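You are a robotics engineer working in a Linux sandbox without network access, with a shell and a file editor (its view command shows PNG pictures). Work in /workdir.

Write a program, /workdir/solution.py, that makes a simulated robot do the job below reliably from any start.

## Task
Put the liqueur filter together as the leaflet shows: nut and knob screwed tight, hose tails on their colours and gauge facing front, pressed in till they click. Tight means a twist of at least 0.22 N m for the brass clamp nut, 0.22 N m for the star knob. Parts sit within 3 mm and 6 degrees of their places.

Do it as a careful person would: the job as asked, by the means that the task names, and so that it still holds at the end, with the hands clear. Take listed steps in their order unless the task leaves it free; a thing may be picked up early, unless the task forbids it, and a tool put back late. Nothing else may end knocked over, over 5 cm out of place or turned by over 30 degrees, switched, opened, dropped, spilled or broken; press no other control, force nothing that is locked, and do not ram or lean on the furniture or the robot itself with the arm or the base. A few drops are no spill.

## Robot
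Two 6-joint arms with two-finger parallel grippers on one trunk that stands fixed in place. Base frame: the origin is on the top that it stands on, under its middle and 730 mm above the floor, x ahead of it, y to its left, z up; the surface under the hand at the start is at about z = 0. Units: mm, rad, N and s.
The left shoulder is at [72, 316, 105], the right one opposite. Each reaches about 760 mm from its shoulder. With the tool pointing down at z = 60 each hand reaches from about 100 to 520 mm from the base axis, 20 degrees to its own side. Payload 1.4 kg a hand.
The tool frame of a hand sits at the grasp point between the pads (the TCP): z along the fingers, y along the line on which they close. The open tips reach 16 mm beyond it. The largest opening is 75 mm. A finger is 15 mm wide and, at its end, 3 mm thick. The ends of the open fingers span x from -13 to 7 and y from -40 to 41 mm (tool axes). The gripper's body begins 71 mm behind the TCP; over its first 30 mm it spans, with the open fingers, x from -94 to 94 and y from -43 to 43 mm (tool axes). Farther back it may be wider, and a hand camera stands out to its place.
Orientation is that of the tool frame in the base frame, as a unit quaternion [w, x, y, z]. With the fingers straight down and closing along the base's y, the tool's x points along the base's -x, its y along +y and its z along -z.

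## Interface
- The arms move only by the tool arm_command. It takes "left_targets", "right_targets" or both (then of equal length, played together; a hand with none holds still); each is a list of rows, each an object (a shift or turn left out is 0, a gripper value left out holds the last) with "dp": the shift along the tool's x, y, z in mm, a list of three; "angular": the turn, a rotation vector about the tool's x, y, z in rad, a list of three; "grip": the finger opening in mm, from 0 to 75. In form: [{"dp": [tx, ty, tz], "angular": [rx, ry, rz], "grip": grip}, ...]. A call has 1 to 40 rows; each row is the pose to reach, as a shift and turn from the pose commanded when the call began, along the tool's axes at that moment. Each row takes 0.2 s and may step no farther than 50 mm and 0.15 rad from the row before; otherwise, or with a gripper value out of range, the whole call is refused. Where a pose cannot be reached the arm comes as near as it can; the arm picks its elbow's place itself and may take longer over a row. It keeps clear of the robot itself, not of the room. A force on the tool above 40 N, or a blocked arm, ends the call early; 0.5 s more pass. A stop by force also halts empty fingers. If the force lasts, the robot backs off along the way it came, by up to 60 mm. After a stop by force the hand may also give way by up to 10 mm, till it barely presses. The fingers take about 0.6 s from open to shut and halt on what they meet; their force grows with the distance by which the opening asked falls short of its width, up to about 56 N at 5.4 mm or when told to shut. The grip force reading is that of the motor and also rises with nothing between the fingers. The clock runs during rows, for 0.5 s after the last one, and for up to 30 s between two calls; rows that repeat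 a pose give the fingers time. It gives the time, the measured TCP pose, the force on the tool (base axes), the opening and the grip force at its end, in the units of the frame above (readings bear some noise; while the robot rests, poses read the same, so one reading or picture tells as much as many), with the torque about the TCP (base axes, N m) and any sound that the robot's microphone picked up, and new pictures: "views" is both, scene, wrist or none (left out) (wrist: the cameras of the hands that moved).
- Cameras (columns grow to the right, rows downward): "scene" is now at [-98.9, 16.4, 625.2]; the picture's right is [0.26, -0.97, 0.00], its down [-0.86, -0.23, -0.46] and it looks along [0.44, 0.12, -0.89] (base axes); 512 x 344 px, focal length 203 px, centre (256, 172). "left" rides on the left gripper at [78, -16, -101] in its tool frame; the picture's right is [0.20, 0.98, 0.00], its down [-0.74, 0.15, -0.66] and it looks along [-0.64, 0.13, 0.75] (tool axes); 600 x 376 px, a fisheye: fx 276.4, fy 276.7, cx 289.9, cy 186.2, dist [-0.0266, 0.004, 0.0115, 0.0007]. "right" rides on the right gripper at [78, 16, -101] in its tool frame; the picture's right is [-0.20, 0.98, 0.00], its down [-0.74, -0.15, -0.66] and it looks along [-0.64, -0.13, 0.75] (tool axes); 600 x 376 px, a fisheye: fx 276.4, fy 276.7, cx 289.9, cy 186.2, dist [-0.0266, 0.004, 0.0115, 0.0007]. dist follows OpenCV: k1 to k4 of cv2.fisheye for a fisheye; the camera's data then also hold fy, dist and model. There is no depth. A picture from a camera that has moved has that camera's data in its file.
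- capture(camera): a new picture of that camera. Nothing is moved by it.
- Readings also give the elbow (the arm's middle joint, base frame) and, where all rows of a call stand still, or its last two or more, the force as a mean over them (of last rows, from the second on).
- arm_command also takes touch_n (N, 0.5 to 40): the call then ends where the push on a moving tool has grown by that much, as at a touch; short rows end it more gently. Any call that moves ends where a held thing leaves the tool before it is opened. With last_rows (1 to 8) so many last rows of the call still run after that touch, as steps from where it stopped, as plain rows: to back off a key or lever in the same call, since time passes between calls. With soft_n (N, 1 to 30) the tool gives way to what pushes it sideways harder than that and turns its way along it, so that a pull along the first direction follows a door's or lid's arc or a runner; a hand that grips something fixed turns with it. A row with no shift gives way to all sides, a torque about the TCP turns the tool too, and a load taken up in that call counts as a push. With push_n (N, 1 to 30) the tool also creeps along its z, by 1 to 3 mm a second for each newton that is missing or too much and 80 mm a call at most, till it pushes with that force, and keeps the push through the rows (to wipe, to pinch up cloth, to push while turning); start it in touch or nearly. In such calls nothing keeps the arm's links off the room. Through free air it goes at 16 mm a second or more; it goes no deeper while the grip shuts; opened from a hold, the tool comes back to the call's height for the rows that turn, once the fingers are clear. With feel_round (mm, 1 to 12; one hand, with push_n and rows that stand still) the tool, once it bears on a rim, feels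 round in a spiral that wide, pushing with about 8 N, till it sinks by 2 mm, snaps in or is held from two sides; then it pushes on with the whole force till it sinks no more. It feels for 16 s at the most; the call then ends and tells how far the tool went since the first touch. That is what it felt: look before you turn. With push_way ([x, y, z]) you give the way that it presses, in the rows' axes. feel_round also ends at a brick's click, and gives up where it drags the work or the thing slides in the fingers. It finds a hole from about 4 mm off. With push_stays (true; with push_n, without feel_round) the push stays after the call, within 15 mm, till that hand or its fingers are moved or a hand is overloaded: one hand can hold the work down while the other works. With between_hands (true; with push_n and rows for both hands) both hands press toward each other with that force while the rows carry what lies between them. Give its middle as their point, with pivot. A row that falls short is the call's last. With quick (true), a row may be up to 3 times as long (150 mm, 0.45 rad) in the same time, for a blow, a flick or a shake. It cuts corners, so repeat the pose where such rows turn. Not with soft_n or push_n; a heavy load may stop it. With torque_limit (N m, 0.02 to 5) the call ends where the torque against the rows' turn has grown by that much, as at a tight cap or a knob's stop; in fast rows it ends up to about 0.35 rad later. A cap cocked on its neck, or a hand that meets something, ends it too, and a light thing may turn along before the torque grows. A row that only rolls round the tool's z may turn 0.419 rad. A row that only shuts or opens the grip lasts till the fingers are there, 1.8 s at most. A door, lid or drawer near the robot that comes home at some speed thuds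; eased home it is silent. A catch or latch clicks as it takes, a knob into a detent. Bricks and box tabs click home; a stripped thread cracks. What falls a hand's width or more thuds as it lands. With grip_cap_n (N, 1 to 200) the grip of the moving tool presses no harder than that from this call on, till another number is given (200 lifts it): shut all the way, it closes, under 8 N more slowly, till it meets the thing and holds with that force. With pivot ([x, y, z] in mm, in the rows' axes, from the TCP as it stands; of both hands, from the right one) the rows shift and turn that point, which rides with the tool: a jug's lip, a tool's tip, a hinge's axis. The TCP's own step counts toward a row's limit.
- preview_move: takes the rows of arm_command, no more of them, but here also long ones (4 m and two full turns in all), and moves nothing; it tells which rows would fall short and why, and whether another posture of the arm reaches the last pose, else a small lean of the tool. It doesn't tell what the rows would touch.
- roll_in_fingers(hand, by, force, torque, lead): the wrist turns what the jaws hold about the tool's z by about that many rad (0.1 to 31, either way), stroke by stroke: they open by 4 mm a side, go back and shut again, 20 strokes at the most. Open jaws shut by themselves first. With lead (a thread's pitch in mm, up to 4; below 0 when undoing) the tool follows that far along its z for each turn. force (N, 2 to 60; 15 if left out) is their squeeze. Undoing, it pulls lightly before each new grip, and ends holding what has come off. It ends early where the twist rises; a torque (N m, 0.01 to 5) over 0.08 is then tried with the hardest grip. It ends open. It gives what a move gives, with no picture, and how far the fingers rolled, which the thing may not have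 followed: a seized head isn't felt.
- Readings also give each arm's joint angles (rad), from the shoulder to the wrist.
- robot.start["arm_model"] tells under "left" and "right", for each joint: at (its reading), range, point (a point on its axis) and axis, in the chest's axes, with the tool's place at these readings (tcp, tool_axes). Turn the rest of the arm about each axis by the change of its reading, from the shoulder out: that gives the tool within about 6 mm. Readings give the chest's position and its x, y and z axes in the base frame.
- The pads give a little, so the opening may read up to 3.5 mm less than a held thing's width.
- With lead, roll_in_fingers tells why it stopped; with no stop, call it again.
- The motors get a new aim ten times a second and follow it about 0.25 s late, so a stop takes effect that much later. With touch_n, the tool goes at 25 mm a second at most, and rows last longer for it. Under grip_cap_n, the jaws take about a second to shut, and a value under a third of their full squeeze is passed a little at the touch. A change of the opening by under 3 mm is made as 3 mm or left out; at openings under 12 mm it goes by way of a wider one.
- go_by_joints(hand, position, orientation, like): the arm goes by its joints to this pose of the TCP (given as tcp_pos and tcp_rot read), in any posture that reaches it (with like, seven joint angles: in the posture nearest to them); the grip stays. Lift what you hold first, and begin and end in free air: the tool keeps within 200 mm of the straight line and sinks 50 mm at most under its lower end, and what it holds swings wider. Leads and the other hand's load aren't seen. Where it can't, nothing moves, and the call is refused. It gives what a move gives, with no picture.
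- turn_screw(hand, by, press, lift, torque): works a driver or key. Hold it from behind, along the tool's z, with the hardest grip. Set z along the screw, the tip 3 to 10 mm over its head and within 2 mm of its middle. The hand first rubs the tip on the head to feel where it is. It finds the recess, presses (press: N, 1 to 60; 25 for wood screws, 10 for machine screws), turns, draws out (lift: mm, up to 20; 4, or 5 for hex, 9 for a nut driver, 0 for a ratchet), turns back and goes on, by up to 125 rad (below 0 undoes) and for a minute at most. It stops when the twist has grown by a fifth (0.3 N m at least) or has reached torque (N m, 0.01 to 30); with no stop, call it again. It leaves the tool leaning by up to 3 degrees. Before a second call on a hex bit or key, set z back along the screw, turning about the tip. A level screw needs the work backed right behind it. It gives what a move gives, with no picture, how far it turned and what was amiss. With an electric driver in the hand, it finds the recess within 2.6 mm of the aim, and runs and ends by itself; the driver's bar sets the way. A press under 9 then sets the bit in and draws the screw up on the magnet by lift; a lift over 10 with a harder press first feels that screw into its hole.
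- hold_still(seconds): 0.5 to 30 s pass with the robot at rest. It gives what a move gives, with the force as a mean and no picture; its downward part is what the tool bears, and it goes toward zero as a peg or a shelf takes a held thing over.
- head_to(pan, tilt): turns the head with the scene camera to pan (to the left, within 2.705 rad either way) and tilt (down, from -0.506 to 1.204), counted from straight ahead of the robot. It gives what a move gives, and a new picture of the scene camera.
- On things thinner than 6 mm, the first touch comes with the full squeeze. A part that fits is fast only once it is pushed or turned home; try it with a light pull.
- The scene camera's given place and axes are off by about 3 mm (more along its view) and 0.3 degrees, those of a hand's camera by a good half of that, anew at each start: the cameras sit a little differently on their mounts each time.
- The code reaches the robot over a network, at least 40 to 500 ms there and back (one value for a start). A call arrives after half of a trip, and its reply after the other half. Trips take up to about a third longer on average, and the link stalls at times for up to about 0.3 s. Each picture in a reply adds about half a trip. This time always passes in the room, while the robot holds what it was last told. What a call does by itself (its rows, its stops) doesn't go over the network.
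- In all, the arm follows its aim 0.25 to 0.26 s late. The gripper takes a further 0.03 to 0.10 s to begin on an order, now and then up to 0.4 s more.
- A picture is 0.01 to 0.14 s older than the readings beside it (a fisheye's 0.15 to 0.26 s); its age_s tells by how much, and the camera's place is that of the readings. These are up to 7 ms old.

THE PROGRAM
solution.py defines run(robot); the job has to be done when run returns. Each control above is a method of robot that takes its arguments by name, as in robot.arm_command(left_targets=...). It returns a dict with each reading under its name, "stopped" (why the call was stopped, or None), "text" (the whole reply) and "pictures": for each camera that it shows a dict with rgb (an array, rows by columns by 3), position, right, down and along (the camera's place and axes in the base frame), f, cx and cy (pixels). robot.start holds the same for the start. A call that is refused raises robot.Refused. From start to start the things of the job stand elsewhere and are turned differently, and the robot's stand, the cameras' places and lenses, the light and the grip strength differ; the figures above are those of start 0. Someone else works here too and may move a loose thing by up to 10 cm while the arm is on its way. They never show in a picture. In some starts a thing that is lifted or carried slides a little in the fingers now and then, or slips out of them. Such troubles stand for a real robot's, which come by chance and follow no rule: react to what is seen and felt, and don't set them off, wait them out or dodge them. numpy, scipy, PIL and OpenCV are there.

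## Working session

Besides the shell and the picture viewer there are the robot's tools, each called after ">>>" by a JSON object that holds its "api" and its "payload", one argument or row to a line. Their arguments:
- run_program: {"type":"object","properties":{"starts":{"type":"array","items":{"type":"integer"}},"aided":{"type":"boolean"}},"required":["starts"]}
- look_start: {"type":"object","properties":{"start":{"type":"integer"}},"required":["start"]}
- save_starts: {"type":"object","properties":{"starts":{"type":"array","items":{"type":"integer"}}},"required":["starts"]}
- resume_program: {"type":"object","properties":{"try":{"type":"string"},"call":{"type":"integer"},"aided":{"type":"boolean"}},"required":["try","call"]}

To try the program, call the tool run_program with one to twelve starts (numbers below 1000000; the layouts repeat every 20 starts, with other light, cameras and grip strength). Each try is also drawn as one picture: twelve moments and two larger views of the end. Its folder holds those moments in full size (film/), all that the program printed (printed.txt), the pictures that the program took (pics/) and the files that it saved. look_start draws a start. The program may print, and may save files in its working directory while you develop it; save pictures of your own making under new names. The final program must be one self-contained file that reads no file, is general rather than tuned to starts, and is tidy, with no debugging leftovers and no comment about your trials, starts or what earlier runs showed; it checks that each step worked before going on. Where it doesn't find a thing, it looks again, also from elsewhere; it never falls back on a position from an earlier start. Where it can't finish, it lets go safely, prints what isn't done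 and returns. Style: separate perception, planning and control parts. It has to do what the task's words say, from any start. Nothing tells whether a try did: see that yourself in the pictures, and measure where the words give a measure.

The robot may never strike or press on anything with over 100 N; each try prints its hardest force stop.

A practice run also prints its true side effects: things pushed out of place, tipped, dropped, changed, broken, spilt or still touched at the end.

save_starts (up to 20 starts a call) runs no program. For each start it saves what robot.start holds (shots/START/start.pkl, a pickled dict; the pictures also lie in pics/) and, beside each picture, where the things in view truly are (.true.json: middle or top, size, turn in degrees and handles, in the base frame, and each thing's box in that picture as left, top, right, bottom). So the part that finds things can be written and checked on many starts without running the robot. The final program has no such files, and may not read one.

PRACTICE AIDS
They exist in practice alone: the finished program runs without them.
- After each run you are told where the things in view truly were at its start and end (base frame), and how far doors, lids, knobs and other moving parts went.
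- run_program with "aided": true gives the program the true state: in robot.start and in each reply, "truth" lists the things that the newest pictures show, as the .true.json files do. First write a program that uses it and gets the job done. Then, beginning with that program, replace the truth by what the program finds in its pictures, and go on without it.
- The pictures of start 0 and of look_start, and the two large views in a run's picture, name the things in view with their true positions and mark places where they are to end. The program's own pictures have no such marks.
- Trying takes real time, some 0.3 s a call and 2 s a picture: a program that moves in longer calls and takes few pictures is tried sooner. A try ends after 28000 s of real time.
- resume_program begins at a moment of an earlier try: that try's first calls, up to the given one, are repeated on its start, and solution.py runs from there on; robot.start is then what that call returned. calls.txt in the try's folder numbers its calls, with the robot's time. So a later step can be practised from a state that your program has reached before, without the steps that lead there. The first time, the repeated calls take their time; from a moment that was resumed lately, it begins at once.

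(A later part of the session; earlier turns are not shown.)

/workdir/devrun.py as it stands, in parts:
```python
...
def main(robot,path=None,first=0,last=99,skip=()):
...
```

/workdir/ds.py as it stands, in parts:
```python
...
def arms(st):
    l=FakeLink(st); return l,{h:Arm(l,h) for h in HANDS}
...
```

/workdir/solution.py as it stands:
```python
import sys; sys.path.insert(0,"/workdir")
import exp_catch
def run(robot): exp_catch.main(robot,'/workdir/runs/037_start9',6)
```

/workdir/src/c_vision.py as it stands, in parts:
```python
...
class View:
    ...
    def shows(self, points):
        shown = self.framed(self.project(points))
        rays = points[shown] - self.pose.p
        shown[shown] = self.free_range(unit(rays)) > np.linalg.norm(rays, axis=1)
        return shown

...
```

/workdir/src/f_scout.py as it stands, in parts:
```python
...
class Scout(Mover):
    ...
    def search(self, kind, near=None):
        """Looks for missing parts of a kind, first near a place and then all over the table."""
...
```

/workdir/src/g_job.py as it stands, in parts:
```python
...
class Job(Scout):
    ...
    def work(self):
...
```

```bash
cd /workdir && cat src/e_control.py src/f_scout.py
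```

```text
from d_planning import *
# ======================================================================================
# Control
# ======================================================================================


class Link:
    """The robot's calls and its newest readings."""

    def __init__(self, robot):
        self.robot, self.start = robot, robot.start
        self.readings, self.clicks = dict(robot.start), 0

    def call(self, name, **arguments):
        reply = getattr(self.robot, name)(**arguments)
        self.readings.update(reply)
        self.clicks += any(sound in str(reply.get("heard")) for sound in ("snap", "click"))
        return reply


class Arm:
    """Moves one hand. Joint angles and poses are the true ones, as far as they are known."""

    FRICTION = vec(4.5, 10, 10, 7, 5.5, 5.5) * 1e-3
    DITHER = vec(12, 24, 24, 16, 13, 14) * 1e-3
    FADE = (1.1, 0.93, 0.77, 0.62, 0.48, 0.35, 0.22)
    STIFFNESS = vec(78, 80, 80, 12, 10, 10) * 1e3
    BACKLASH = vec(3.0, 0.5, 0.5, 0.5, 2.2, 1.0) * 1e-3

    def __init__(self, link, hand):
        self.link, self.hand = link, hand
        start = link.readings
        self.model = self.chain = Chain(start["arm_model"][hand], vec(*start["chest position"]))
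        self.offset, self.way, self.sag = np.zeros((3, 6))
        self.aim, self.push = self.read_pose, np.zeros(3)
        self.given_mount = self.mount = self.aim.inv @ camera_pose(start["pictures"][hand])
        self.load = self.other = self.parking = None
        self.held_width = 0.0

    def correct(self, offset, shift):
        start = self.link.start
        self.chain = Chain(start["arm_model"][self.hand], vec(*start["chest position"]) + shift)
        self.offset = offset

    def reading(self, name):
        return self.link.readings[f"{self.hand}_{name}"]

    @property
    def read_pose(self):
        w, x, y, z = self.reading("tcp_rot")
        return Pose(self.reading("tcp_pos"), Rotation.from_quat([x, y, z, w]).as_matrix())

    @property
    def width(self):
        return float(self.reading("grip_width"))

    @property
    def q(self):
        return self.true_joints(self.read_pose)

    @property
    def pose(self):
        return self.chain.pose(self.q)

    def true_joints(self, read_pose):
        q = self.model.solve(read_pose)
        if q is None:
            q = np.delete(self.reading("joint angles"), 2)
        return q + self.offset - self.BACKLASH * self.way

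    def room(self, q):
        return self.chain.room(q - self.offset)

    def joints(self, pose, spare=0.03):
        """The joint angles for a pose, or None if it is out of reach."""
        q = self.chain.solve(pose)
        return q if q is not None and self.room(q) >= spare else None

    def call(self, name, **arguments):
        """One of the robot's own routines, after which the commanded pose is set anew."""
        reply = self.link.call(name, hand=self.hand, **arguments)
        self.resync()
        return reply

    def resync(self):
        self.aim, self.push = self.read_pose, np.zeros(3)
        try:
            self.link.call("go_by_joints", hand=self.hand, position=list(self.reading("tcp_pos")),
                           orientation=list(self.reading("tcp_rot")),
                           like=list(self.reading("joint angles")))
        except self.link.robot.Refused:
            pass

    def send(self, aims, grip=None, **options):
        """Sends commanded poses as rows. The reply tells under "short" if the arm fell short."""
        chain = [self.aim]
        for aim in aims:
            last, step = chain[-1], aim.minus(chain[-1])
            count = int(max(norm(step[:3]) / 48, norm(step[3:]) / 0.145)) + 1
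            chain += [last.toward(aim, (i + 1) / count) for i in range(count)]
        for first in range(1, len(chain), 40):
            batch, rows = chain[first:first + 40], []
            for aim in batch:
                step = self.aim.inv @ aim
                rows.append({"dp": step.p.tolist(), "angular": rotvec(step.R).tolist()})
            if grip is not None:
                rows[0]["grip"] = float(np.clip(grip, 0, 75))
            final = first + 40 >= len(chain)
            extra = {k: v for k, v in options.items() if final or k != "views"}
            reply = self.link.call("arm_command", **{self.hand + "_targets": rows}, **extra)
            self.aim = batch[-1]
            reply["short"] = bool(reply["stopped"]) or any("out of reach" in key for key in reply)
            if reply["short"] or {"push_n", "soft_n"} & set(options):
                self.resync()
                break
        return reply

    def give(self, q, force):
        """How far each joint yields when the tool pushes with a force."""
        return force @ self.chain.jacobian(q)[:3] / self.STIFFNESS

    def rocking(self, q):
        """The dither's swing of each joint, signed so that the fingertips stay as still as they can."""
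        swings = self.DITHER * np.array([(1, *signs) for signs in product((1, -1), repeat=5)])
        tips = self.chain.jacobian(q, self.chain.pose(q)(UP * 20))[:3]
        return swings[np.linalg.norm(swings @ tips.T, axis=1).argmin()]

    def follow(self, path, pace=35.0, rest=0, push=(0, 0, 0), dither=False, **options):
        """Follows joint waypoints at a pace in mm per row.

        Each joint is led by what it gives under the force with which the tool is to push at the
        end, and by its friction. A dither that fades at the end frees the joints of friction instead.
        """
        path = np.array([self.q, *path])
        poses = [self.chain.pose(q) for q in path]
        steps = np.array([b.minus(a) for a, b in zip(poses, poses[1:])])
        lengths = np.maximum(np.linalg.norm(steps[:, :3], axis=1), np.linalg.norm(steps[:, 3:], axis=1) * 280)
        along, growth = np.r_[0, np.cumsum(lengths + 1e-6)], vec(*push) - self.push
        rows = int(max(along[-1] / pace, norm(growth) / 3)) + 1
        shares = np.r_[0.35, np.arange(1, rows), rows - 0.35, rows] / rows if rows > 1 else np.ones(1)
        swings = np.zeros(len(shares))
        if dither:
            swings = np.repeat([0.75] * (rows // 2) + list(self.FADE) + [0], 2)[:-1]
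            swings *= (-1) ** (np.arange(len(swings))[::-1] + 1 >> 1)
            shares = np.minimum(np.arange(1, len(swings) + 1) / rows, 1)
        aims, last, rocking = [], path[0], self.rocking(path[-1])
        for share, swung in zip(shares, swings):
            q = vec(*[np.interp(share * along[-1], along, angles) for angles in path.T])
            self.way = np.where(np.abs(q - last) > 6e-4, np.sign(q - last), self.way) * (not dither)
            wanted = q - self.offset + (self.FRICTION + self.BACKLASH) * self.way + self.sag + rocking * swung
            wanted += self.give(q, self.push + growth * share)
            aims.append(self.model.pose(np.clip(wanted, self.chain.low + 0.004, self.chain.high - 0.004)))
            last = q
        self.push = vec(*push)
        return self.send(aims + aims[-1:] * rest, **options)

    def line(self, goal, pace=15.0, **options):
        """Moves the tool straight to a pose."""
        path = straight(self, self.pose, goal)
        if path is None:
            raise Trouble("a straight move is out of reach")
        return self.follow(path, pace, **options)

    def settle(self, goal, tolerance=1.0, tries=2, pace=8.0, **options):
        """Moves straight to a pose in free air and learns how far the arm sags there."""
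        for _ in range(tries):
            reply = self.line(goal, pace, dither=True, **options)
            if reply["short"]:
                break
            self.sag = np.clip(self.sag + 0.85 * (self.chain.solve(goal) - self.q), -0.035, 0.035)
            if norm(self.pose(UP * 20) - goal(UP * 20)) <= tolerance:
                break
        return reply

    def stir(self, pose, radius, sink):
        """Moves the tool to and fro in changing level directions while it slowly sinks to a pose."""
        ends = [pose.shifted(spin(UP, 165 * i) @ EX * radius + UP * sink * (1 - i / 12)) for i in range(13)]
        return self.follow([q for q in map(self.chain.solve, ends + [pose]) if q is not None], 3)

    def stay(self, rows=1, **options):
        return self.send([self.aim] * rows, **options)

    def view(self, reply=None):
        """The hand camera's picture from a reply, or a new one, with the camera at its true place."""
        reply = reply or self.link.call("capture", camera=self.hand)
        picture = reply["pictures"][self.hand]
        return self.view_at(picture, self.true_joints(camera_pose(picture) @ self.given_mount.inv) - self.offset, self.width)

    def view_at(self, picture, angles, width=75):
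        tool = self.chain.pose(angles + self.offset)
        return View(picture, tool @ self.mount, [(hand_shape(self.hand, round(width)), tool)], tool, self, angles)

    def squeeze(self, force):
        return self.stay(grip=0, grip_cap_n=force)

    def holds(self):
        """Whether the load is still between the pads."""
        self.squeeze(self.load.kind.squeeze)
        return self.width > max(self.held_width - 8, 2)

    def release(self, opening):
        self.stay(grip=opening)
        self.load, self.sag = None, np.zeros(6)

    def carry(self, pose, pace, **options):
        """Takes the load straight to a pose."""
        reply = self.line(pose @ self.load.pose.inv, pace, **options)
        if reply["short"]:
            raise Trouble(f"the hand with the {self.load.kind.name} was stopped")
        return reply

    def gives_to_pull(self, force):
        """Whether the load follows a light pull upward. The first pull only takes up the slack."""
        self.follow([self.q], push=UP * force)
        height = self.pose.p[2]
        self.follow([self.q], push=UP * force)
        rise = self.pose.p[2] - height
        note("rise", rise)
        self.relax()
        return rise > 2

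    def relax(self):
        """Takes back any push and stays where the tool is."""
        return self.follow([self.q])

    def haul(self, goal):
        """Draws a gripped thing over the table and tells whether it is still in the hand."""
        pull = unit(flat(goal.p - self.pose.p)) * 14
        self.follow([self.q], push=pull)
        for _ in range(int(norm(goal.p - self.pose.p) / 50) + 2):
            rest = flat(goal.p - self.pose.p)
            if norm(rest) < 8:
                break
            stage = goal.shifted(unit(rest) * min(0, 60 - norm(rest)))
            if self.line(stage, 12, push=pull, rest=1)["short"]:
                return False
            note("haul", pull, self.pose.minus(stage) * DEG, self.width, self.reading("ft_force"))
            pull = pull + 0.3 * flat(stage.p - self.pose.p)
            pull *= min(1, 28 / norm(pull))
        self.relax()
        return True
from e_control import *
# ======================================================================================
# Moving about and looking
# ======================================================================================


class Mover:
    """Moves the arms among the known things."""

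    def __init__(self, robot):
        self.link, self.world = Link(robot), World()
        self.arms = [Arm(self.link, hand) for hand in HANDS]
        self.arms[0].other, self.arms[1].other = self.arms[::-1]
        self.choose_parking()

    def choose_parking(self):
        for arm in self.arms:
            arm.parking = parking(self.world, arm)

    def raise_arms(self):
        for arm in self.arms:
            high = raised(arm, arm.q, 200)
            arm.follow([*np.linspace(arm.q, high, 5)[1:], *np.linspace(high, arm.parking, 12)[1:]], grip=75)

    def travel(self, arm, goal, grip=None, picture=True):
        """Takes the arm to a posture by a free way. Gives the last reply."""
        if goal is None:
            raise Trouble("a place is out of reach")
        space, width = Space(self.world, arm), max(arm.width, grip or 0)
        stops = space.route(arm.q, goal, width, arm.load)
        tight = [space.gap(q, width, arm.load) < 27 for q in stops]
        path = []
        for i in range(1, len(stops)):
            path += list(np.linspace(stops[i - 1], stops[i], 13)[1:])
            last = i == len(stops) - 1
            if last or any(tight[i - 1:i + 2]):
                near = len(path) == 12 and norm(arm.chain.pose(stops[i]).p - arm.pose.p) < 90
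                options = {"rest": 1, "views": "wrist"} if last and picture else {}
                reply, path = arm.follow(path, 20 if near else 35, grip=grip, **options), []
                if reply["short"]:
                    note("short", reply["stopped"], [k for k in reply if "reach" in k])
                    raise Trouble(f"the {arm.hand} arm was stopped on its way")
        return reply

    def park(self, arm):
        if np.abs(arm.parking - arm.q).max() > 0.06:
            self.travel(arm, arm.parking, picture=False)

    def withdraw(self, arm, distance=45):
        """Takes the open hand away from what it has let go. Gives the reply, with a picture."""
        return arm.follow(Space(self.world, arm).way_out(arm.width, distance), 15, rest=1, views="wrist")


class Scout(Mover):
    """Finds out where things are and keeps the world up to date."""

    FAR, NEAR = (230, 205, 19), (165, 170, 0)
    INNER = ((-85, NEAR), (-30, NEAR), (-35, FAR), (0, FAR))
    OUTER = ((35, FAR), (30, NEAR), (85, NEAR), (125, NEAR))

    def look(self, arm, reply=None, without=None):
        """A hand camera's view, in which the mounted parts hide other things."""
        view = arm.view(reply)
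        view.blockers += [(part.kind.shape, part.pose) for part in self.world.parts if part.mounted and part is not without]
        return view

    def look_from(self, arm, azimuth, reach, height, pitch):
        """The view from a place around an arm's foot, as a list that is empty if it cannot get there."""
        postures = (arm.joints(radial_pose(arm, azimuth, reach, height, pitch + lean)) for lean in (0, 3, 6, 9))
        q = next((q for q in postures if q is not None), None)
        if q is None or arm.load or Space(self.world, arm, other_parked=True).gap(q, 75) < 20:
            return []
        self.park(arm.other)
        try:
            return [self.look(arm, self.travel(arm, q, 75))]
        except NoWay:
            return []

    def look_round(self, stations, aside=0):
        return [view for arm, side in zip(self.arms, (1, -1)) for azimuth, place in stations
                for view in self.look_from(arm, side * (azimuth + aside), *place)]

    def look_at(self, place, asides=(0,)):
        """Views of a place on the table from the nearer arm."""
        arm = min(self.arms, key=lambda arm: norm(flat(place) - arm.chain.foot))
        azimuth, reach = heading(place - arm.chain.foot), norm(flat(place) - arm.chain.foot)
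        stations = [(max(reach - 30, 150), 170, 0)] * (reach < 320) + [(np.clip(reach - 128, 170, 440), 205, 19)]
        views = []
        for aside in asides:
            views += next(filter(None, (self.look_from(arm, azimuth + aside, *station) for station in stations)), [])
        return views

    def locate_base(self):
        """The base's pose as the head's camera has it."""
        for pan in (0, 0.3, -0.3, 0.6, -0.6):
            picture = self.link.call("head_to", pan=pan, tilt=1.05)["pictures"]["scene"]
            seen = find_base(View(picture, camera_pose(picture)))
            if seen:
                note("located", seen.support, seen.pose.p, seen.pose.yaw)
                return Pose(flat(seen.pose.p), spin(UP, seen.pose.yaw))
        raise Trouble("the filter's base is nowhere to be seen")

    def study_base(self, arm):
        """Views of the base with the wrist in several postures. They also tell the camera's true place."""
        base = self.world.base
        azimuth, reach, views = heading(base.p - arm.chain.foot), min(norm(base.p - arm.chain.foot), 470), []
        for aside, back, height, pitch, roll in ((0, 90, 215, 22, 0), (14, 130, 210, 19, -30), (-10, 40, 225, 29, 25)):
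            pose = radial_pose(arm, azimuth + aside, reach - back, height, pitch)
            q = arm.joints(Pose(pose.p, pose.R @ spin(UP, -roll)))
            if q is not None:
                views.append(arm.view(self.travel(arm, q)))
        self.park(arm)
        arm.mount = camera_mount(arm.hand, arm.given_mount, [View(self.link.start["pictures"][arm.hand], Pose()), *views])
        return [arm.view_at(view.picture, view.angles) for view in views]

    def calibrate(self, views, reach, marks=()):
        """Finds the arms' joint errors from views of the base and of landmarks. Gives the views set right."""
        rolls = range(-(reach // 4), reach // 4 + 1, 2)
        sightings = [(view, view.seek(BASE, self.world.base, spread(30, 30, 8, 8), reach, rolls)) for view in views]
        sightings = [(view, seen) for view, seen in sightings if seen.support > 0.55 and seen.share > 0.5]
        note("cal", [(view.arm.hand[0], round(seen.support, 2)) for view, seen in sightings], len(marks))
        if {view.arm for view, _ in sightings} != set(self.arms):
            raise Trouble("a hand's camera did not find the base")
        errors, self.world.base = arm_errors(self.arms, sightings, self.world.base, marks)
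        for arm, error in errors.items():
            note("errors", np.degrees(error[0]), error[1])
            arm.correct(*error)
        return [view.arm.view_at(view.picture, view.angles) for view in views]

    def missing(self, kind):
        """How many parts of a kind are not accounted for."""
        return kind.count - sum(part.kind is kind for part in self.world.parts + [a.load for a in self.arms if a.load])

    def take_stock(self, views, kinds):
        for view in views:
            view.blockers.append((BASE, self.world.base))
        for kind in kinds:
            if self.missing(kind):
                found = inventory(views, kind, self.world.things() + PLATES, self.missing(kind))
                note("found", kind.name, [(part.middle, round(part.pose.tilt)) for part in found])
                self.world.parts += found

    def survey(self):
        """Finds the base, the boards and the parts, and calibrates the arms on them."""
        world = self.world
        world.base = self.locate_base()
        views = self.calibrate([view for arm in self.arms for view in self.study_base(arm)], 32)
        views += self.look_round(self.INNER)
        world.add_boards(find_boards(views, []))
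        self.choose_parking()
        views += self.look_round(self.OUTER)
        views = self.calibrate(views, 16, landmarks(views))
        for view in views:
            keep(view)
        self.take_stock(views, KINDS)
        world.add_boards(find_boards(views, world.parts))
        self.choose_parking()
        for kind in KINDS:
            self.search(kind)

    def search(self, kind, near=None):
        """Looks for missing parts of a kind, first near a place and then all over the table."""
        wanted = self.missing(kind) - 1
        if self.missing(kind) and near is not None:
            self.take_stock(self.look_at(near, (-14, 14)), [kind])
        for aside in (14, -14):
            if self.missing(kind) > max(wanted, 0):
                self.take_stock(self.look_round(self.INNER + self.OUTER, aside), KINDS)

    def see_base(self, view, reach=14):
        """The base's pose as a hand camera has it."""
        base = self.world.base
        _, start = view.slide(BASE, base, reach)
        seen = view.fit(BASE, start, spread(6, 2, 0.4, 3), (8, 6, 5, 4, 3, 2, 2), base)
        note("base", round(seen.support, 2), round(seen.share, 2), seen.pose.minus(base) * DEG)
        keep(view, [(BASE, seen.pose)])
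        if seen.support < 0.42 or seen.share < 0.1:
            raise Trouble("the base is not where it was")
        self.world.move_base(seen.pose)
        return seen.pose

    def see_part(self, view, part, reach):
        """Looks for a loose part where it should be, or else nearby, and updates its pose."""
        kind, before = part.kind, part.pose
        seen = track(view, part, before, reach)
        if seen.score < 0.6 or before.tilt > 45 and reach > 8:
            for other in find_parts(view, kind, self.world.things(part) + PLATES, part.middle)[:1]:
                seen = other if other.score > seen.score + 0.04 else seen
        note("see", kind.name, seen.score, seen.support, seen.share, seen.pose.minus(before) * DEG)
        keep(view, [(kind.shape, seen.pose)])
        if not seen.score and seen.support < 0.7:
            self.world.parts.remove(part)
            raise Lost(kind, part.middle)
        part.pose = like(part, seen.pose)
        moved = part.pose.minus(before)
        if norm(moved[:3]) > 12 or norm(moved[3:]) > 0.25:
            part.pose = squared(kind, part.pose)
            raise Trouble(f"the {kind.name} is not as it was")

    def see_load(self, arm, view):
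        """Measures how the held part sits in the hand."""
        load = arm.load
        seen = track_load(view, load)
        pose = view.tool.inv @ seen.pose
        note("load", seen.support, seen.share, pose.minus(load.pose) * DEG)
        keep(view, [(load.kind.shape, seen.pose)])
        if seen.support > 0.45:
            load.pose = like(load, pose)
        return seen.support > 0.45

    def aim(self, arm, reply, seat):
        """Measures the load and the base in one view; gives a seat on the base as that view has it."""
        view, load = self.look(arm, reply), arm.load
        if not self.see_load(arm, view):
            raise Trouble(f"the {load.kind.name} has slid in the hand")
        held = [(load.kind.shape, view.tool @ load.pose)] * (load.kind is not BOWL)
        view.blockers += held
        base = self.see_base(view)
        if load.kind is KNOB:
            view.blockers = view.blockers[:1] + held
            _, start = view.slide(NECK, base, 8, 1)
            neck = view.fit(NECK, start, spread(4, 2, 0.1, 0.1), (4, 3, 2, 2), base)
            note("neck", neck.support, neck.share, neck.pose(seat.p) - base(seat.p))
            keep(view, [(NECK, neck.pose)])
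            base = neck.pose if neck.support > 0.45 else base
        return base @ seat

    def is_seated(self, view, part):
        """Whether a view shows a part that counts as mounted at its place on the base."""
        seat = self.world.base.inv @ part.pose
        view.blockers.append((part.kind.shape, part.pose))
        expected = self.see_base(view) @ seat
        view.blockers.pop()
        seen = refit(view, part.kind, expected, spread(1.5, 0.7, 0.5, 5), 4)
        off = seen.pose.minus(expected)
        colour = view.agreement(part.kind, seen.pose) if part.kind.colours else 1.0
        note("seated", colour, seen.support, seen.share, off * DEG)
        keep(view, [(part.kind.shape, seen.pose)])
        return seen.support > 0.4 and colour > (0.45 if part.kind in STACK else 0.2) and norm(off[:2]) < 5 and abs(off[2]) < 5
```

```bash
cd /workdir && cat src/g_job.py; cat devrun.py; cat lg.sh; cat sub.py
```

```text
from f_scout import *
# ======================================================================================
# The job
# ======================================================================================


class Job(Scout):
    """The leaflet's steps, each with its checks and its retries."""

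    TRIES, TWIST = 9, 0.45
    ASIDES = (0, 1.8, -1.8, 0, 3.2, -3.2)

    def __init__(self, robot):
        super().__init__(robot)
        self.shunned, self.last_seen = [], {}

    # ---------------------------------------------------------------- getting ready

    def bring_base(self):
        """Slides the base by its sleeve to where the hands can work on it from above."""
        world = self.world
        for _ in range(5):
            spot, gain = base_spot(world, self.arms)
            note("spot", world.base.p, world.base.yaw, spot, gain)
            if gain < 1:
                return
            arm, R = haul_grip(world, self.arms, spot)
            self.park(arm.other)
            ready = arm.joints(sleeve_hold(world.base.p, R).shifted(-R[:, 2] * 80), 0)
            self.see_base(self.look(arm, self.travel(arm, ready, 50)))
            arm.settle(sleeve_hold(world.base.p, R), 1.5)
            arm.squeeze(200)
            arm.haul(sleeve_hold(spot, R))
            world.move_base(Pose(arm.pose((-4, 0, -6)), world.base.R))
            arm.release(60)
            arm.line(arm.pose.shifted(-R[:, 2] * 60 + UP * 60), 25)
            self.park(arm)
            world.move_base(self.locate_base())

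    # ---------------------------------------------------------------- taking and putting down

    def grip(self, move):
        """Shuts the fingers on a part, guided by the hand's camera."""
        arm, part, grasp = move.arm, move.part, move.grasp

        def target(back=0.0):
            return part.pose @ grasp.tool @ Pose(-UP * back)

        self.park(arm.other)
        self.shunned.append((arm, target()))
        self.see_part(self.look(arm, self.travel(arm, arm.joints(target(APPROACH), 0), grasp.opening)), part, 10)
        self.see_part(self.look(arm, arm.settle(target(26), 3, views="wrist")), part, 6)
        skim = 2.0 * (Space(self.world, arm).over_floor(target(), grasp.opening) < 2)
        arm.line(target().shifted(-UP * skim), 5, dither=True)
        held, arrived = arm.pose.inv @ part.pose, norm(arm.pose.p - target().p) < 7
        note("at", arm.pose.minus(target()) * DEG)
        if arrived:
            arm.squeeze(part.kind.squeeze)
        note("width", arm.width, arm.reading("grip_force"))
        if not arrived or not -7 < arm.width - grasp.width < 4:
            arm.release(grasp.opening)
            self.withdraw(arm)
            raise Trouble(f"the fingers missed the {part.kind.name}")
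        self.world.parts.remove(part)
        part.pose, arm.load, arm.held_width = centred(held, grasp), part, arm.width
        self.shunned.pop()

    def take(self, move):
        arm = move.arm
        self.grip(move)
        reply = arm.line(arm.pose.shifted(UP * 25), 10, rest=1, views="wrist")
        if reply["short"] or not self.see_load(arm, self.look(arm, reply)):
            raise Trouble(f"the {move.part.kind.name} did not come up with the hand")

    def let_go(self, arm, pose, mounted):
        """Opens the hand and takes it away; the load is noted at a pose. Gives the view of it."""
        part = arm.load
        arm.release(opened(arm.held_width + 2))
        part.pose, part.mounted = pose, mounted
        self.world.parts.append(part)
        return self.look(arm, self.withdraw(arm), part)

    def hover(self, arm, pose, height):
        """Brings the load to a little more than a height over a pose."""
        tool = pose.shifted(UP * height) @ arm.load.pose.inv
        q = arm.joints(tool, -0.02)
        self.park(arm.other)
        return self.travel(arm, None if q is None else raised(arm, q, tool.p[2] + 12))

    def put_down(self, arm, goal):
        """Sets the load on the table or stands it in its port."""
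        part, way = arm.load, placing(Space(self.world, arm, other_parked=True), arm.load.pose, arm.held_width, goal)
        if way is None:
            raise Trouble(f"the {part.kind.name} cannot be put down as it is held")
        if goal.on_base:
            self.enter_port(arm, way.seat, goal.entry)
        else:
            self.see_load(arm, self.look(arm, self.hover(arm, way.seat, goal.entry)))
            arm.settle(way.seat.shifted(UP * 12) @ part.pose.inv, 2)
            arm.carry(way.seat.shifted(UP * (way.release - 2)), 3, dither=True)
        view = self.let_go(arm, arm.pose @ part.pose, False)
        self.see_part(view, part, 8)
        part.pose = squared(part.kind, part.pose)

    def set_aside(self, arm):
        """Empties a hand onto a free place of the table."""
        self.put_down(arm, Goal(table_seats(self.world, [arm], arm.load), 30, 12, on_base=False))

    def fetch(self, kind, goal):
        """Gets a part into a hand so that it can go to its goal. Gives the arm and the way."""
        for _ in range(5):
            for arm in self.arms:
                if arm.load:
                    space = Space(self.world, arm, other_parked=True)
                    way = arm.load.kind is kind and placing(space, arm.load.pose, arm.held_width, goal)
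                    if way:
                        return arm, way
                    self.set_aside(arm)
            if kind in self.last_seen or not self.world.loose(kind):
                self.search(kind, self.last_seen.pop(kind, None))
            if not self.world.loose(kind):
                raise Trouble(f"the {kind.name} is nowhere to be seen")
            move = Planner(self.world, self.arms, self.shunned).next_move(self.world.loose(kind), goal)
            note("plan", kind.name, move.part.middle, move.arm.hand, move.cost, move.grasp.family, "direct" if move.goal is goal else "stand" if move.goal.on_base else "table")
            self.take(move)
            if move.goal is not goal:
                self.put_down(move.arm, move.goal)
        raise Trouble(f"no grasp of the {kind.name} would do")

    def line_up(self, arm, seat, height, reply=None, aside=0.0, tolerance=1.0):
        """Steers the load by sight to a height over a seat on the base; gives the seat as last seen.

        The camera is least sure of how far away the seat is, so a new try aims a little nearer or farther.
        """
        def aimed(reply):
            seen = self.aim(arm, reply, seat)
            return seen.shifted(unit(flat(seen.p - arm.pose(arm.mount.p))) * aside)

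        load, seen = arm.load, aimed(reply)
        for _ in range(4):
            reply = arm.settle(seen.shifted(UP * height) @ load.pose.inv, tries=1, views="wrist")
            if reply["short"]:
                raise Trouble(f"the hand with the {load.kind.name} was stopped")
            seen = aimed(reply)
            off = (arm.pose @ load.pose).minus(seen.shifted(UP * height))
            note("off", off * DEG)
            if norm(off[:2]) < tolerance and abs(off[2]) < 2.5 and norm(off[3:]) < 0.04:
                break
        return seen

    # ---------------------------------------------------------------- the steps

    def stack(self, kind, height, drop):
        """Lets a part down over the rod."""
        world, goal = self.world, rod_goal(height, drop)
        if kind in self.last_seen and self.find_on_rod(kind, height):
            return
        hanging = [part for part in world.loose(kind) if norm(flat(part.pose.p - world.base.p)) < 9]
        if hanging:
            move = Planner(world, self.arms, self.shunned).onward(hanging[0], goal)
            if not move:
                raise Trouble(f"no hand can free the {kind.name} on the rod")
            self.grip(move)
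            arm = move.arm
            arm.stir(arm.pose.shifted(-UP * 4), 4, 4)
        else:
            arm, way = self.fetch(kind, goal)
            self.thread_on(arm, way, goal.entry)
        part = arm.load
        if not self.is_seated(self.let_go(arm, world.base @ Pose(UP * height), True), part):
            world.parts.remove(part)
            raise Lost(kind, world.base.p)

    def thread_on(self, arm, way, entry):
        """Takes the load down along the rod, stirring it past the sleeve's shoulder, where it could catch."""
        def sinks_to(z):
            held = part.pose
            reply = arm.line(tool.shifted(UP * z), 5, dither=True, views="wrist")
            if reply["stopped"] and not arm.holds():
                raise Trouble(f"the {kind.name} slipped out of the hand")
            seen = self.see_load(arm, self.look(arm, reply))
            lag = (arm.pose @ part.pose).p[2] - seat.p[2] - z
            note("down", z, lag, between(held.axis, part.pose.axis), arm.reading("ft_force"))
            return seen and lag < 4 and between(held.axis, part.pose.axis) < 5

        part, kind = arm.load, arm.load.kind
        reply = self.hover(arm, self.world.base @ way.seat, entry)
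        seat = self.line_up(arm, way.seat, entry, reply, tolerance=1.0 if kind is NUT else 1.6)
        try:
            top = 42 if kind in (SEAL, BOWL) else entry
            if top < entry:
                arm.carry(seat.shifted(UP * top), 8, dither=True)
                seat = self.line_up(arm, way.seat, top)
            tool, shoulder = seat @ part.pose.inv, SLEEVE_TOP - way.seat.p[2]
            if top - 22 > way.release and not sinks_to(top - 22):
                raise Trouble(f"the {kind.name} caught on the rod")
            if kind in STACK and way.release < shoulder:
                arm.line(tool.shifted(UP * (shoulder + 4)), 5, dither=True)
                arm.stir(tool.shifted(UP * max(shoulder - 4, way.release)), 4, min(7, shoulder + 3 - way.release))
            sinks_to(way.release)
        except Trouble:
            arm.line(arm.pose.shifted(UP * (seat.p[2] + entry - (arm.pose @ part.pose).p[2])), 10)
            raise

    def find_on_rod(self, kind, height):
        """Tells whether a missing part has come to rest at its place; takes note if it hangs higher on the rod."""
        world = self.world
        part = Part(kind, world.base @ Pose(UP * height), True)
        if norm(flat(self.last_seen[kind] - part.pose.p)) > 70:
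            return False
        views = self.look_at(world.base.p, (-12, 12))
        if not views or not all([self.is_seated(view, part) for view in views]):
            fits = [track(view, part, world.base @ Pose(UP * z)) for view in views for z in (SLEEVE_TOP, THREAD_TOP)]
            note("hanging", [(round(fit.score, 2), world.base.inv(fit.pose.p)) for fit in fits])
            fits = [fit for fit in fits if fit.score > 0.55 and fit.pose.p[2] > height + 2.5 and kind in STACK]
            if not fits:
                return False
            part = Part(kind, squared(kind, max(fits, key=lambda fit: fit.score).pose))
        world.parts.append(part)
        del self.last_seen[kind]
        return part.mounted

    def start_knob(self):
        """Sets the knob on the rod's end and turns it until its thread holds."""
        goal = rod_goal(KNOB_SEAT, THREAD_TRAVEL, 70)
        arm, way = self.fetch(KNOB, goal)
        reply = self.hover(arm, self.world.base @ way.seat, goal.entry)
        for aside in self.ASIDES:
            seat, reply = self.line_up(arm, way.seat, goal.entry, reply, aside, 0.8), None
            arm.carry(seat.shifted(UP * 4), 1.5, dither=True)
            start, middle = arm.pose, arm.pose(arm.load.pose.p)
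            note("knob at", middle - seat.p)
            path = [arm.joints(start.turned(spin(UP, -angle), middle), -0.04) for angle in range(5, 71, 5)]
            arm.follow([arm.q] + [q for q in path if q is not None], 30, push=-UP * 6)
            if not arm.gives_to_pull(6):
                self.let_go(arm, self.world.base @ Pose(UP * (KNOB_SEAT + THREAD_TRAVEL)), True)
                return
            arm.line(arm.pose.shifted(UP * 6), 5)
        raise Trouble("the knob's thread did not take")

    def tighten(self, kind, seat, height, depth):
        """Screws a part down stroke by stroke, held at a height and so deep between the pads, till it is tight."""
        world, part = self.world, self.world.mounted(kind)[0]
        strokes = plan_strokes(world, self.arms, world.base(UP * height), depth)
        arm = strokes.arm
        note("strokes", arm.hand, strokes.pitch, strokes.sweep)
        self.park(arm.other)
        ready = raised(arm, arm.joints(strokes.tool(0), 0), height + 35)
        strokes.point = self.see_base(self.look(arm, self.travel(arm, ready, 58)))(UP * height)
        arm.settle(strokes.tool(0), 1.0)
        tight = False
        for _ in range(int(3600 / (2 * strokes.sweep))):
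            arm.follow(strokes.arc(strokes.sweep), 40)
            arm.squeeze(15)
            if not 30 < arm.width < 44:
                break
            stopped = arm.follow(strokes.arc(-strokes.sweep, strokes.sweep / 90), 30, torque_limit=0.2)["stopped"]
            note("stroke", round(strokes.angle), arm.width, stopped, arm.reading("ft_force"), arm.reading("wrist_torque")[2])
            arm.stay(grip=52)
            tight = bool(stopped) and self.pull_tight(strokes)
            if tight:
                break
        arm.release(58)
        arm.follow(strokes.arc(0), 40)
        self.withdraw(arm)
        if not tight:
            raise Trouble(f"the {kind.name} did not get tight")
        part.pose = world.base @ Pose(UP * seat)

    def pull_tight(self, strokes):
        """Turns on in small steps with the hardest grip; tells whether the wanted twist was reached."""
        arm, half = strokes.arm, min(strokes.sweep, 30)
        arm.follow(strokes.arc(half + 6), 40)
        idle = arm.follow(strokes.arc(half), 10, rest=2)[arm.hand + "_wrist_torque"][2]
        arm.squeeze(200)
        for angle in np.arange(half - 2, -half, -2.0):
            arm.follow([arm.joints(strokes.tool(angle), -0.1)], rest=2)
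            twist = arm.reading("wrist_torque")[2] - max(idle, 0)
            note("twist", round(strokes.angle, 1), idle, twist, arm.width)
            if twist > self.TWIST:
                break
        arm.relax()
        arm.stay(grip=52)
        return twist > self.TWIST

    def enter_port(self, arm, seat, entry):
        """Brings the held fitting's spigot into its port. Gives the seat as it was seen."""
        def height():
            return (arm.pose @ arm.load.pose).p[2] - seen.p[2]

        arm.squeeze(200)
        reply = self.hover(arm, self.world.base @ seat, entry)
        for aside in self.ASIDES:
            seen, reply = self.line_up(arm, seat, 17, reply, aside, 0.8), None
            arm.carry(seen.shifted(UP * 3), 1.2, dither=True)
            note("entered", height())
            if height() > 6:
                arm.carry(seen.shifted(UP * 6), 2, push=-UP * 9, rest=2)
                arm.relax()
                note("pushed", height())
            if height() < 8:
                return seen
            arm.carry(seen.shifted(UP * 19), 4)
        raise Trouble(f"the {arm.load.kind.name} did not enter its port")

    def plug(self, kind):
        """Presses a fitting into its port till it clicks."""
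        goal = port_goal(kind)
        arm, way = self.fetch(kind, goal)
        part, clicks = arm.load, self.link.clicks
        seat = self.enter_port(arm, way.seat, goal.entry)
        for force in (6, 12, 17, 22, 27, 31, 35):
            if self.link.clicks == clicks:
                arm.line(seat @ part.pose.inv, 3, push=-UP * force, rest=2)
                note("press", force, (arm.pose @ part.pose).minus(seat) * DEG, arm.reading("ft_force"))
        arm.relax()
        if self.link.clicks == clicks:
            arm.line(arm.pose.shifted(UP * 25), 5)
            raise Trouble(f"the {kind.name} did not click")
        self.is_seated(self.let_go(arm, self.world.base @ way.seat, True), part)

    def steps(self):
        """What is to be done, in the leaflet's order."""
        def step(name, action, *arguments):
            return name, lambda: action(*arguments)

        steps = [step("find the parts", self.survey), step("draw the base near", self.bring_base),
                 step("lay in the seal", self.stack, SEAL, DECK, 32)]
        for i, (kind, height) in enumerate(zip(STACK, STACK_HEIGHTS)):
            steps.append(step(f"stack {kind.name} {i // 2 + 1}", self.stack, kind, height, max(SLEEVE_TOP + 2 - height, 4)))
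        steps += [step("put on the clamp nut", self.stack, NUT, NUT_SEAT + THREAD_TRAVEL + 2, 6),
                  step("tighten the clamp nut", self.tighten, NUT, NUT_SEAT, NUT_SEAT + 11, 8),
                  step("put on the bowl", self.stack, BOWL, BOWL_SEAT, 4),
                  step("start the star knob", self.start_knob),
                  step("tighten the star knob", self.tighten, KNOB, KNOB_SEAT, KNOB_SEAT + 20, -3)]
        return steps + [step(f"press in the {kind.name}", self.plug, kind) for kind in FITTINGS]

    # ---------------------------------------------------------------- when things go wrong

    def recover(self, trouble):
        """Takes note of what was lost, gets the hands clear and checks where the base stands."""
        if isinstance(trouble, Lost):
            self.last_seen[trouble.kind] = trouble.place
        for arm in self.arms:
            if arm.push.any():
                arm.relax()
            if arm.load and not arm.holds():
                self.last_seen[arm.load.kind] = arm.pose.p
                arm.load, arm.sag = None, np.zeros(6)
            self.park(arm)
        if self.world.base:
            base = self.locate_base()
            if norm(base.p - self.world.base.p) > 10 or abs(wrap(base.yaw - self.world.base.yaw)) > 5:
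                self.world.move_base(base)

    def attempt(self, name, action):
        """Tries a step until it works; tells whether it did."""
        trouble = None
        for _ in range(self.TRIES):
            try:
                if trouble:
                    self.recover(trouble)
                action()
                return True
            except (Trouble, self.link.robot.Refused) as new:
                trouble = new
                print(f"{name}: {trouble}")
                note("TROUBLE", name, trouble)
        return False

    def finish(self):
        """Sets down whatever is still held and takes the hands clear."""
        for arm in self.arms:
            if arm.load:
                self.attempt("set down a part", lambda: arm.load and self.set_aside(arm))
            self.attempt("take the hand clear", lambda: self.park(arm))

    def work(self):
        steps = self.steps()
        self.raise_arms()
        while steps and self.attempt(*steps[0]):
            steps.pop(0)
        self.finish()
        print("Not done: " + ", ".join(name for name, _ in steps) if steps else "The filter is put together.")


def run(robot):
    Job(robot).work()
"""Development wrapper: notes, kept pictures, checkpoints, truth comparisons."""
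import sys,builtins,pickle,time,traceback,os; sys.path.insert(0,"/workdir/src"); sys.path.insert(0,"/workdir")
import numpy as np,cv2
np.set_printoptions(precision=1,suppress=True,linewidth=200)
LOG=[]; KEPT=[]; CLOCK=[None]; TRUTH={}; STOP=[None]
def note(*a):
    t=CLOCK[0].readings['t'] if CLOCK[0] else 0
    LOG.append('%5.0f '%t+' '.join('%.2f'%x if isinstance(x,float) else str(x) for x in a).replace('array','').replace('np.float64',''))
def keep(v,items=(),tag=''):
    P=dict(v.picture); P['rgb']=cv2.imencode('.png',P['rgb'])[1]
    KEPT.append((len(LOG),tag,P,(v.pose.p,v.pose.R),[v.project(p(v.visible_edges(s,p)[0])) for s,p in items],
                 dict(tool=v.tool,angles=v.angles,items=[(SHN.get(id(s)),p) for s,p in items],blockers=[(SHN.get(id(s),HANDW.get(id(s))),p) for s,p in v.blockers],truth=TRUTH.get('last'))))
    if LOG: LOG[-1]+=' #%d'%(len(KEPT)-1)
builtins.note=note; builtins.keep=keep; builtins.DEG=np.array([1,1,1,57.3,57.3,57.3])
from g_job import *
import c_vision,e_control,b_models
NAMES={'bowl seal':SEAL,'drain disc':DISC,'filter pad':PAD,'brass clamp nut':NUT,'star knob':KNOB,'filter bowl':BOWL,'blue hose tail':BLUE,'yellow hose tail':YELLOW,'pressure gauge':GAUGE}
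RN={v:k for k,v in NAMES.items()}
SHN={id(k.shape):k.name for k in KINDS}; SHN.update({id(BASE):'base',id(NECK):'neck'}); HANDW={}
_hs=e_control.hand_shape
def hs(h,w):
    s=_hs(h,w); HANDW[id(s)]=(h,w); return s
e_control.hand_shape=hs
def shape_of(n): return hs(*n) if isinstance(n,tuple) else {'base':BASE,'neck':NECK,**{k.name:k.shape for k in KINDS}}[n]
def kept_view(K):
    P=dict(K[2]); P['rgb']=cv2.imdecode(P['rgb'],1); X=K[5]
    return View(P,Pose(*K[3]),[(shape_of(n),p) for n,p in X['blockers']],X['tool'])
TRACE=[]; _call=Link.call
def traced(self,name,**k):
    r=_call(self,name,**k); h=k.get('hand') or ('left' if 'left_targets' in k else 'right' if 'right_targets' in k else None)
    if r.get('truth') and r.get('pictures'):
        TRUTH['last']=r['truth']
        for x in r['truth']:
            if x['name']=='filter base': TRUTH['base']=x
    if h:
        odd={a:b for a,b in r.items() if not a.startswith(('left_','right_','chest','head')) and 'allow a turn' not in a and a not in('t','text','pictures','truth','stopped')}
        TRACE.append('%d %.1f %s %s n%d %s -> p%s w%.1f g%.0f F%s T%s %s %s'%(len(TRACE),r['t'],name[:4],h[0],len(k.get(h+'_targets',[])),{a:b for a,b in k.items() if 'targets' not in a and a not in('hand','like','position','orientation','views')} or '',np.array(r[h+'_tcp_pos']),r[h+'_grip_width'],r[h+'_grip_force'],np.array(r[h+'_ft_force']),r[h+'_wrist_torque'],r['stopped'] or '',odd or ''))
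        if r['stopped'] and 'torque_limit' not in k: note('STOPPED',r['stopped'][:150])
        if r.get('heard'): note('HEARD',r['heard'])
    else: TRACE.append('%d %s'%(len(TRACE),name))
    return r
Link.call=traced
def true_of(kind,near):
    xs=[x for x in TRUTH.get('last',[]) if x['name']==RN[kind]]
    return min(xs,key=lambda x:norm(vec(*x['centre'])-near),default=None)
def tell(tag,kind,middle,ref=None):
    x=true_of(kind,middle)
    if x and 'base' in TRUTH:
        b=TRUTH['base']; B=Pose(flat(b['centre']),spin(UP,b['yaw'])); c=vec(*x['centre'])
        note('   TRUE',tag,kind.name,(c-middle) if ref is None else B.inv(c)-ref*[1,1,0],'tilt',x.get('tilt'),'yaw',round(wrap(x['yaw']-b['yaw'])),x.get('foot_top_z'))
_lu=Job.line_up
def lu(self,arm,seat,*a,**k):
    r=_lu(self,arm,seat,*a,**k); tell('lined',arm.load.kind,arm.pose(arm.load.middle),seat.p); return r
Job.line_up=lu
_lg=Job.let_go
def lg(self,arm,pose,mounted):
    part=arm.load; r=_lg(self,arm,pose,mounted); tell('let go',part.kind,part.middle,self.world.base.inv(pose.p) if mounted else None); return r
Job.let_go=lg
def checkpoint(job,name):
    pk=lambda p:p and (p.kind.name,p.pose,p.mounted); w=job.world
    st={k:v for k,v in job.link.start.items() if k not in('truth','pictures')}; st['pictures']={h:{k:v for k,v in p.items() if k!='rgb'} for h,p in job.link.start['pictures'].items()}
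    CKS[name]=pickle.dumps((st,{k:v for k,v in job.link.readings.items() if k not in('truth','pictures')},[{k:(pk(v) if k=='load' else v) for k,v in vars(a).items() if k not in('link','other')} for a in job.arms],
        dict(base=w.base,parts=[pk(p) for p in w.parts],boards=[(s is BOWL_BOARD,p) for s,p in w.boards])))
CKS={}
def restore(robot,path,index):
    st,rd,A,W=pickle.loads(pickle.load(open(path+'/cks.pkl','rb'))[index]); up=lambda p:p and Part([k for k in KINDS if k.name==p[0]][0],p[1],p[2])
    class R: start=st
    job=Job(R); job.link.readings.update(rd)
    if robot: job.link.robot=robot; job.link.readings.update(robot.start)
    for a,d in zip(job.arms,A): vars(a).update(d); a.load=up(a.load)
    w=job.world; w.base=W['base']; w.parts=[up(p) for p in W['parts']]; w.add_boards([(BOWL_BOARD if b else DISC_BOARD,p) for b,p in W['boards']]); return job
def ghost(job):
    w=job.world
    for k,z in ((BOWL,BOWL_SEAT),(KNOB,KNOB_SEAT)): w.parts.append(Part(k,w.base@Pose(UP*z),True))
def main(robot,path=None,first=0,last=99,skip=()):
    job=restore(robot,path,first) if path else Job(robot); CLOCK[0]=job.link; t0=time.process_time(); said=builtins.print; builtins.print=lambda *a,**k:None; out='done'
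    try:
        if not path: job.raise_arms()
        for i,(name,action) in enumerate(job.steps()):
            if i in skip:
                if i==14: ghost(job)
            elif first<=i<=last:
                checkpoint(job,i); note('STEP',i,name,'t=%.1f'%job.link.readings['t'])
                if not job.attempt(name,action): out='FAILED '+name; break
        checkpoint(job,last+1); note('END','t=%.1f'%job.link.readings['t'])
        if last==99: job.finish()
    except Exception: note('CRASH',traceback.format_exc()); out='CRASH'
    builtins.print=said
    open('trace.txt','w').write('\n'.join(TRACE)+'\n'); open('log.txt','w').write('\n'.join(LOG)+'\n'); pickle.dump(CKS,open('cks.pkl','wb')); pickle.dump(KEPT,open('kept.pkl','wb')); print(out,'cpu %.0f'%(time.process_time()-t0))
#!/bin/bash
# lg.sh RUN : summary of troubles
for d in /workdir/runs/$1_start*; do echo "== $(basename $d) $(tail -1 $d/printed.txt) $(grep END $d/log.txt)"; grep -E "TROUBLE|CRASH|STOPPED|Error" $d/log.txt | cut -c1-${2:-150} | head -${3:-8}; done
def sub(f,a,b,n=1):
    s=open('/workdir/src/'+f).read(); assert s.count(a)>=1,(f,a); open('/workdir/src/'+f,'w').write(s.replace(a,b,n))
def block(f,start,end,new):
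    s=open('/workdir/src/'+f).read(); i=s.index(start); j=s.index(end,i+len(start)); open('/workdir/src/'+f,'w').write(s[:i]+new+s[j:])
```

```bash
cd /workdir && cat > build.py <<'EOF'
"""Joins src/*.py into one file without the development notes."""
import ast,re,sys,glob
HEAD='''"""Puts the liqueur filter together as its leaflet shows.

Geometry and models describe the robot and the parts. Perception fits those models to the cameras'
pictures. Planning chooses grasps and free ways. Control moves the soft arms. The job goes through
the leaflet's steps, checks each one and tries again where it did not work.
"""
'''
def strip(src):
    tree=ast.parse(src); drop=set()
    def dev(n):
        if isinstance(n,ast.Expr) and isinstance(n.value,ast.Call) and getattr(n.value.func,'id','') in('note','keep'): return True
        return isinstance(n,(ast.For,ast.If)) and not n.orelse and all(dev(m) for m in n.body)
    for n in ast.walk(tree):
        if dev(n) or isinstance(n,ast.ImportFrom) and n.names[0].name=='*': drop|=set(range(n.lineno,n.end_lineno+1))
    return '\n'.join(l for i,l in enumerate(src.split('\n'),1) if i not in drop).strip('\n')
out=HEAD+'\n\n\n'.join(strip(open(f).read()) for f in sorted(glob.glob('/workdir/src/[a-g]_*.py')))+'\n'
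assert not re.search(r'\b(note|keep)\(|\bDEG\b',out); compile(out,'solution.py','exec')
open(sys.argv[1] if len(sys.argv)>1 else '/workdir/solution.py','w').write(out); print(len(out.split('\n')),'lines')
EOF
cat > stub.sh <<'EOF'
#!/bin/bash
# stub.sh "args of devrun.main after robot"
printf 'import sys; sys.path.insert(0,"/workdir")\nimport devrun\ndef run(robot): devrun.main(robot%s)\n' "${1:+, $1}" > /workdir/solution.py; cat /workdir/solution.py
EOF
chmod +x stub.sh; python3 build.py /tmp/built.py; python3 -m pyflakes /tmp/built.py 2>&1 | head; cat t35.py; cat t33.py
```

```text
2475 lines
python3.13: No module named pyflakes
import devrun,time; from devrun import *
job=restore(None,'runs/037_start5',15); w=job.world; w.parts=[p for p in w.parts if p.mounted and p.kind in (BOWL,KNOB)]
def press_cost(kind,x,y,yaw):
    w.move_base(Pose((x,y,0),spin(UP,yaw))); goal=port_goal(kind); best=9.9
    for arm in job.arms:
        sp=Space(w,arm,other_parked=True)
        for g in {g.family:g for g in grasps(kind) if -25<g.family[0]<40 and g.cost<1}.values():
            p=placing(sp,g.tool.inv,g.width,goal)
            if p: best=min(best,p.cost+g.cost)
    return best
for x,y in ((150,0),(170,-20),(190,0),(210,0),(230,0),(160,-80),(200,-60),(300,150),(300,100)):
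    t=time.time(); print(x,y,np.array([press_cost(GAUGE,x,y,a) for a in range(0,360,20)]),round(time.time()-t,1))
for x,y in ((150,0),(190,0),(230,0)):
    t=time.time(); print(x,y,np.array([press_cost(BLUE,x,y,a) for a in range(0,360,20)]),round(time.time()-t,1))
import devrun,time; from devrun import *
job=restore(None,'runs/037_start5',15); w=job.world
for kind in FITTINGS:
  t=time.time(); goal=port_goal(kind)
  for k in range(4):
    part=w.loose(kind)[0]; P=Planner(w,job.arms,[]); m=P.next_move([part],goal)
    way=placing(P.space(m.arm,part),m.grasp.tool.inv,m.grasp.width,m.goal)
    print(kind.name,m.arm.hand,round(m.cost,2),m.grasp.family,'direct' if m.goal is goal else 'stand' if m.goal.on_base else 'table',way.seat.p,round(heading(way.seat.axis)),round(way.seat.yaw),round(time.time()-t,1))
    part.pose=w.base@way.seat if m.goal.on_base else way.seat
    if m.goal is goal: part.mounted=True; break
```

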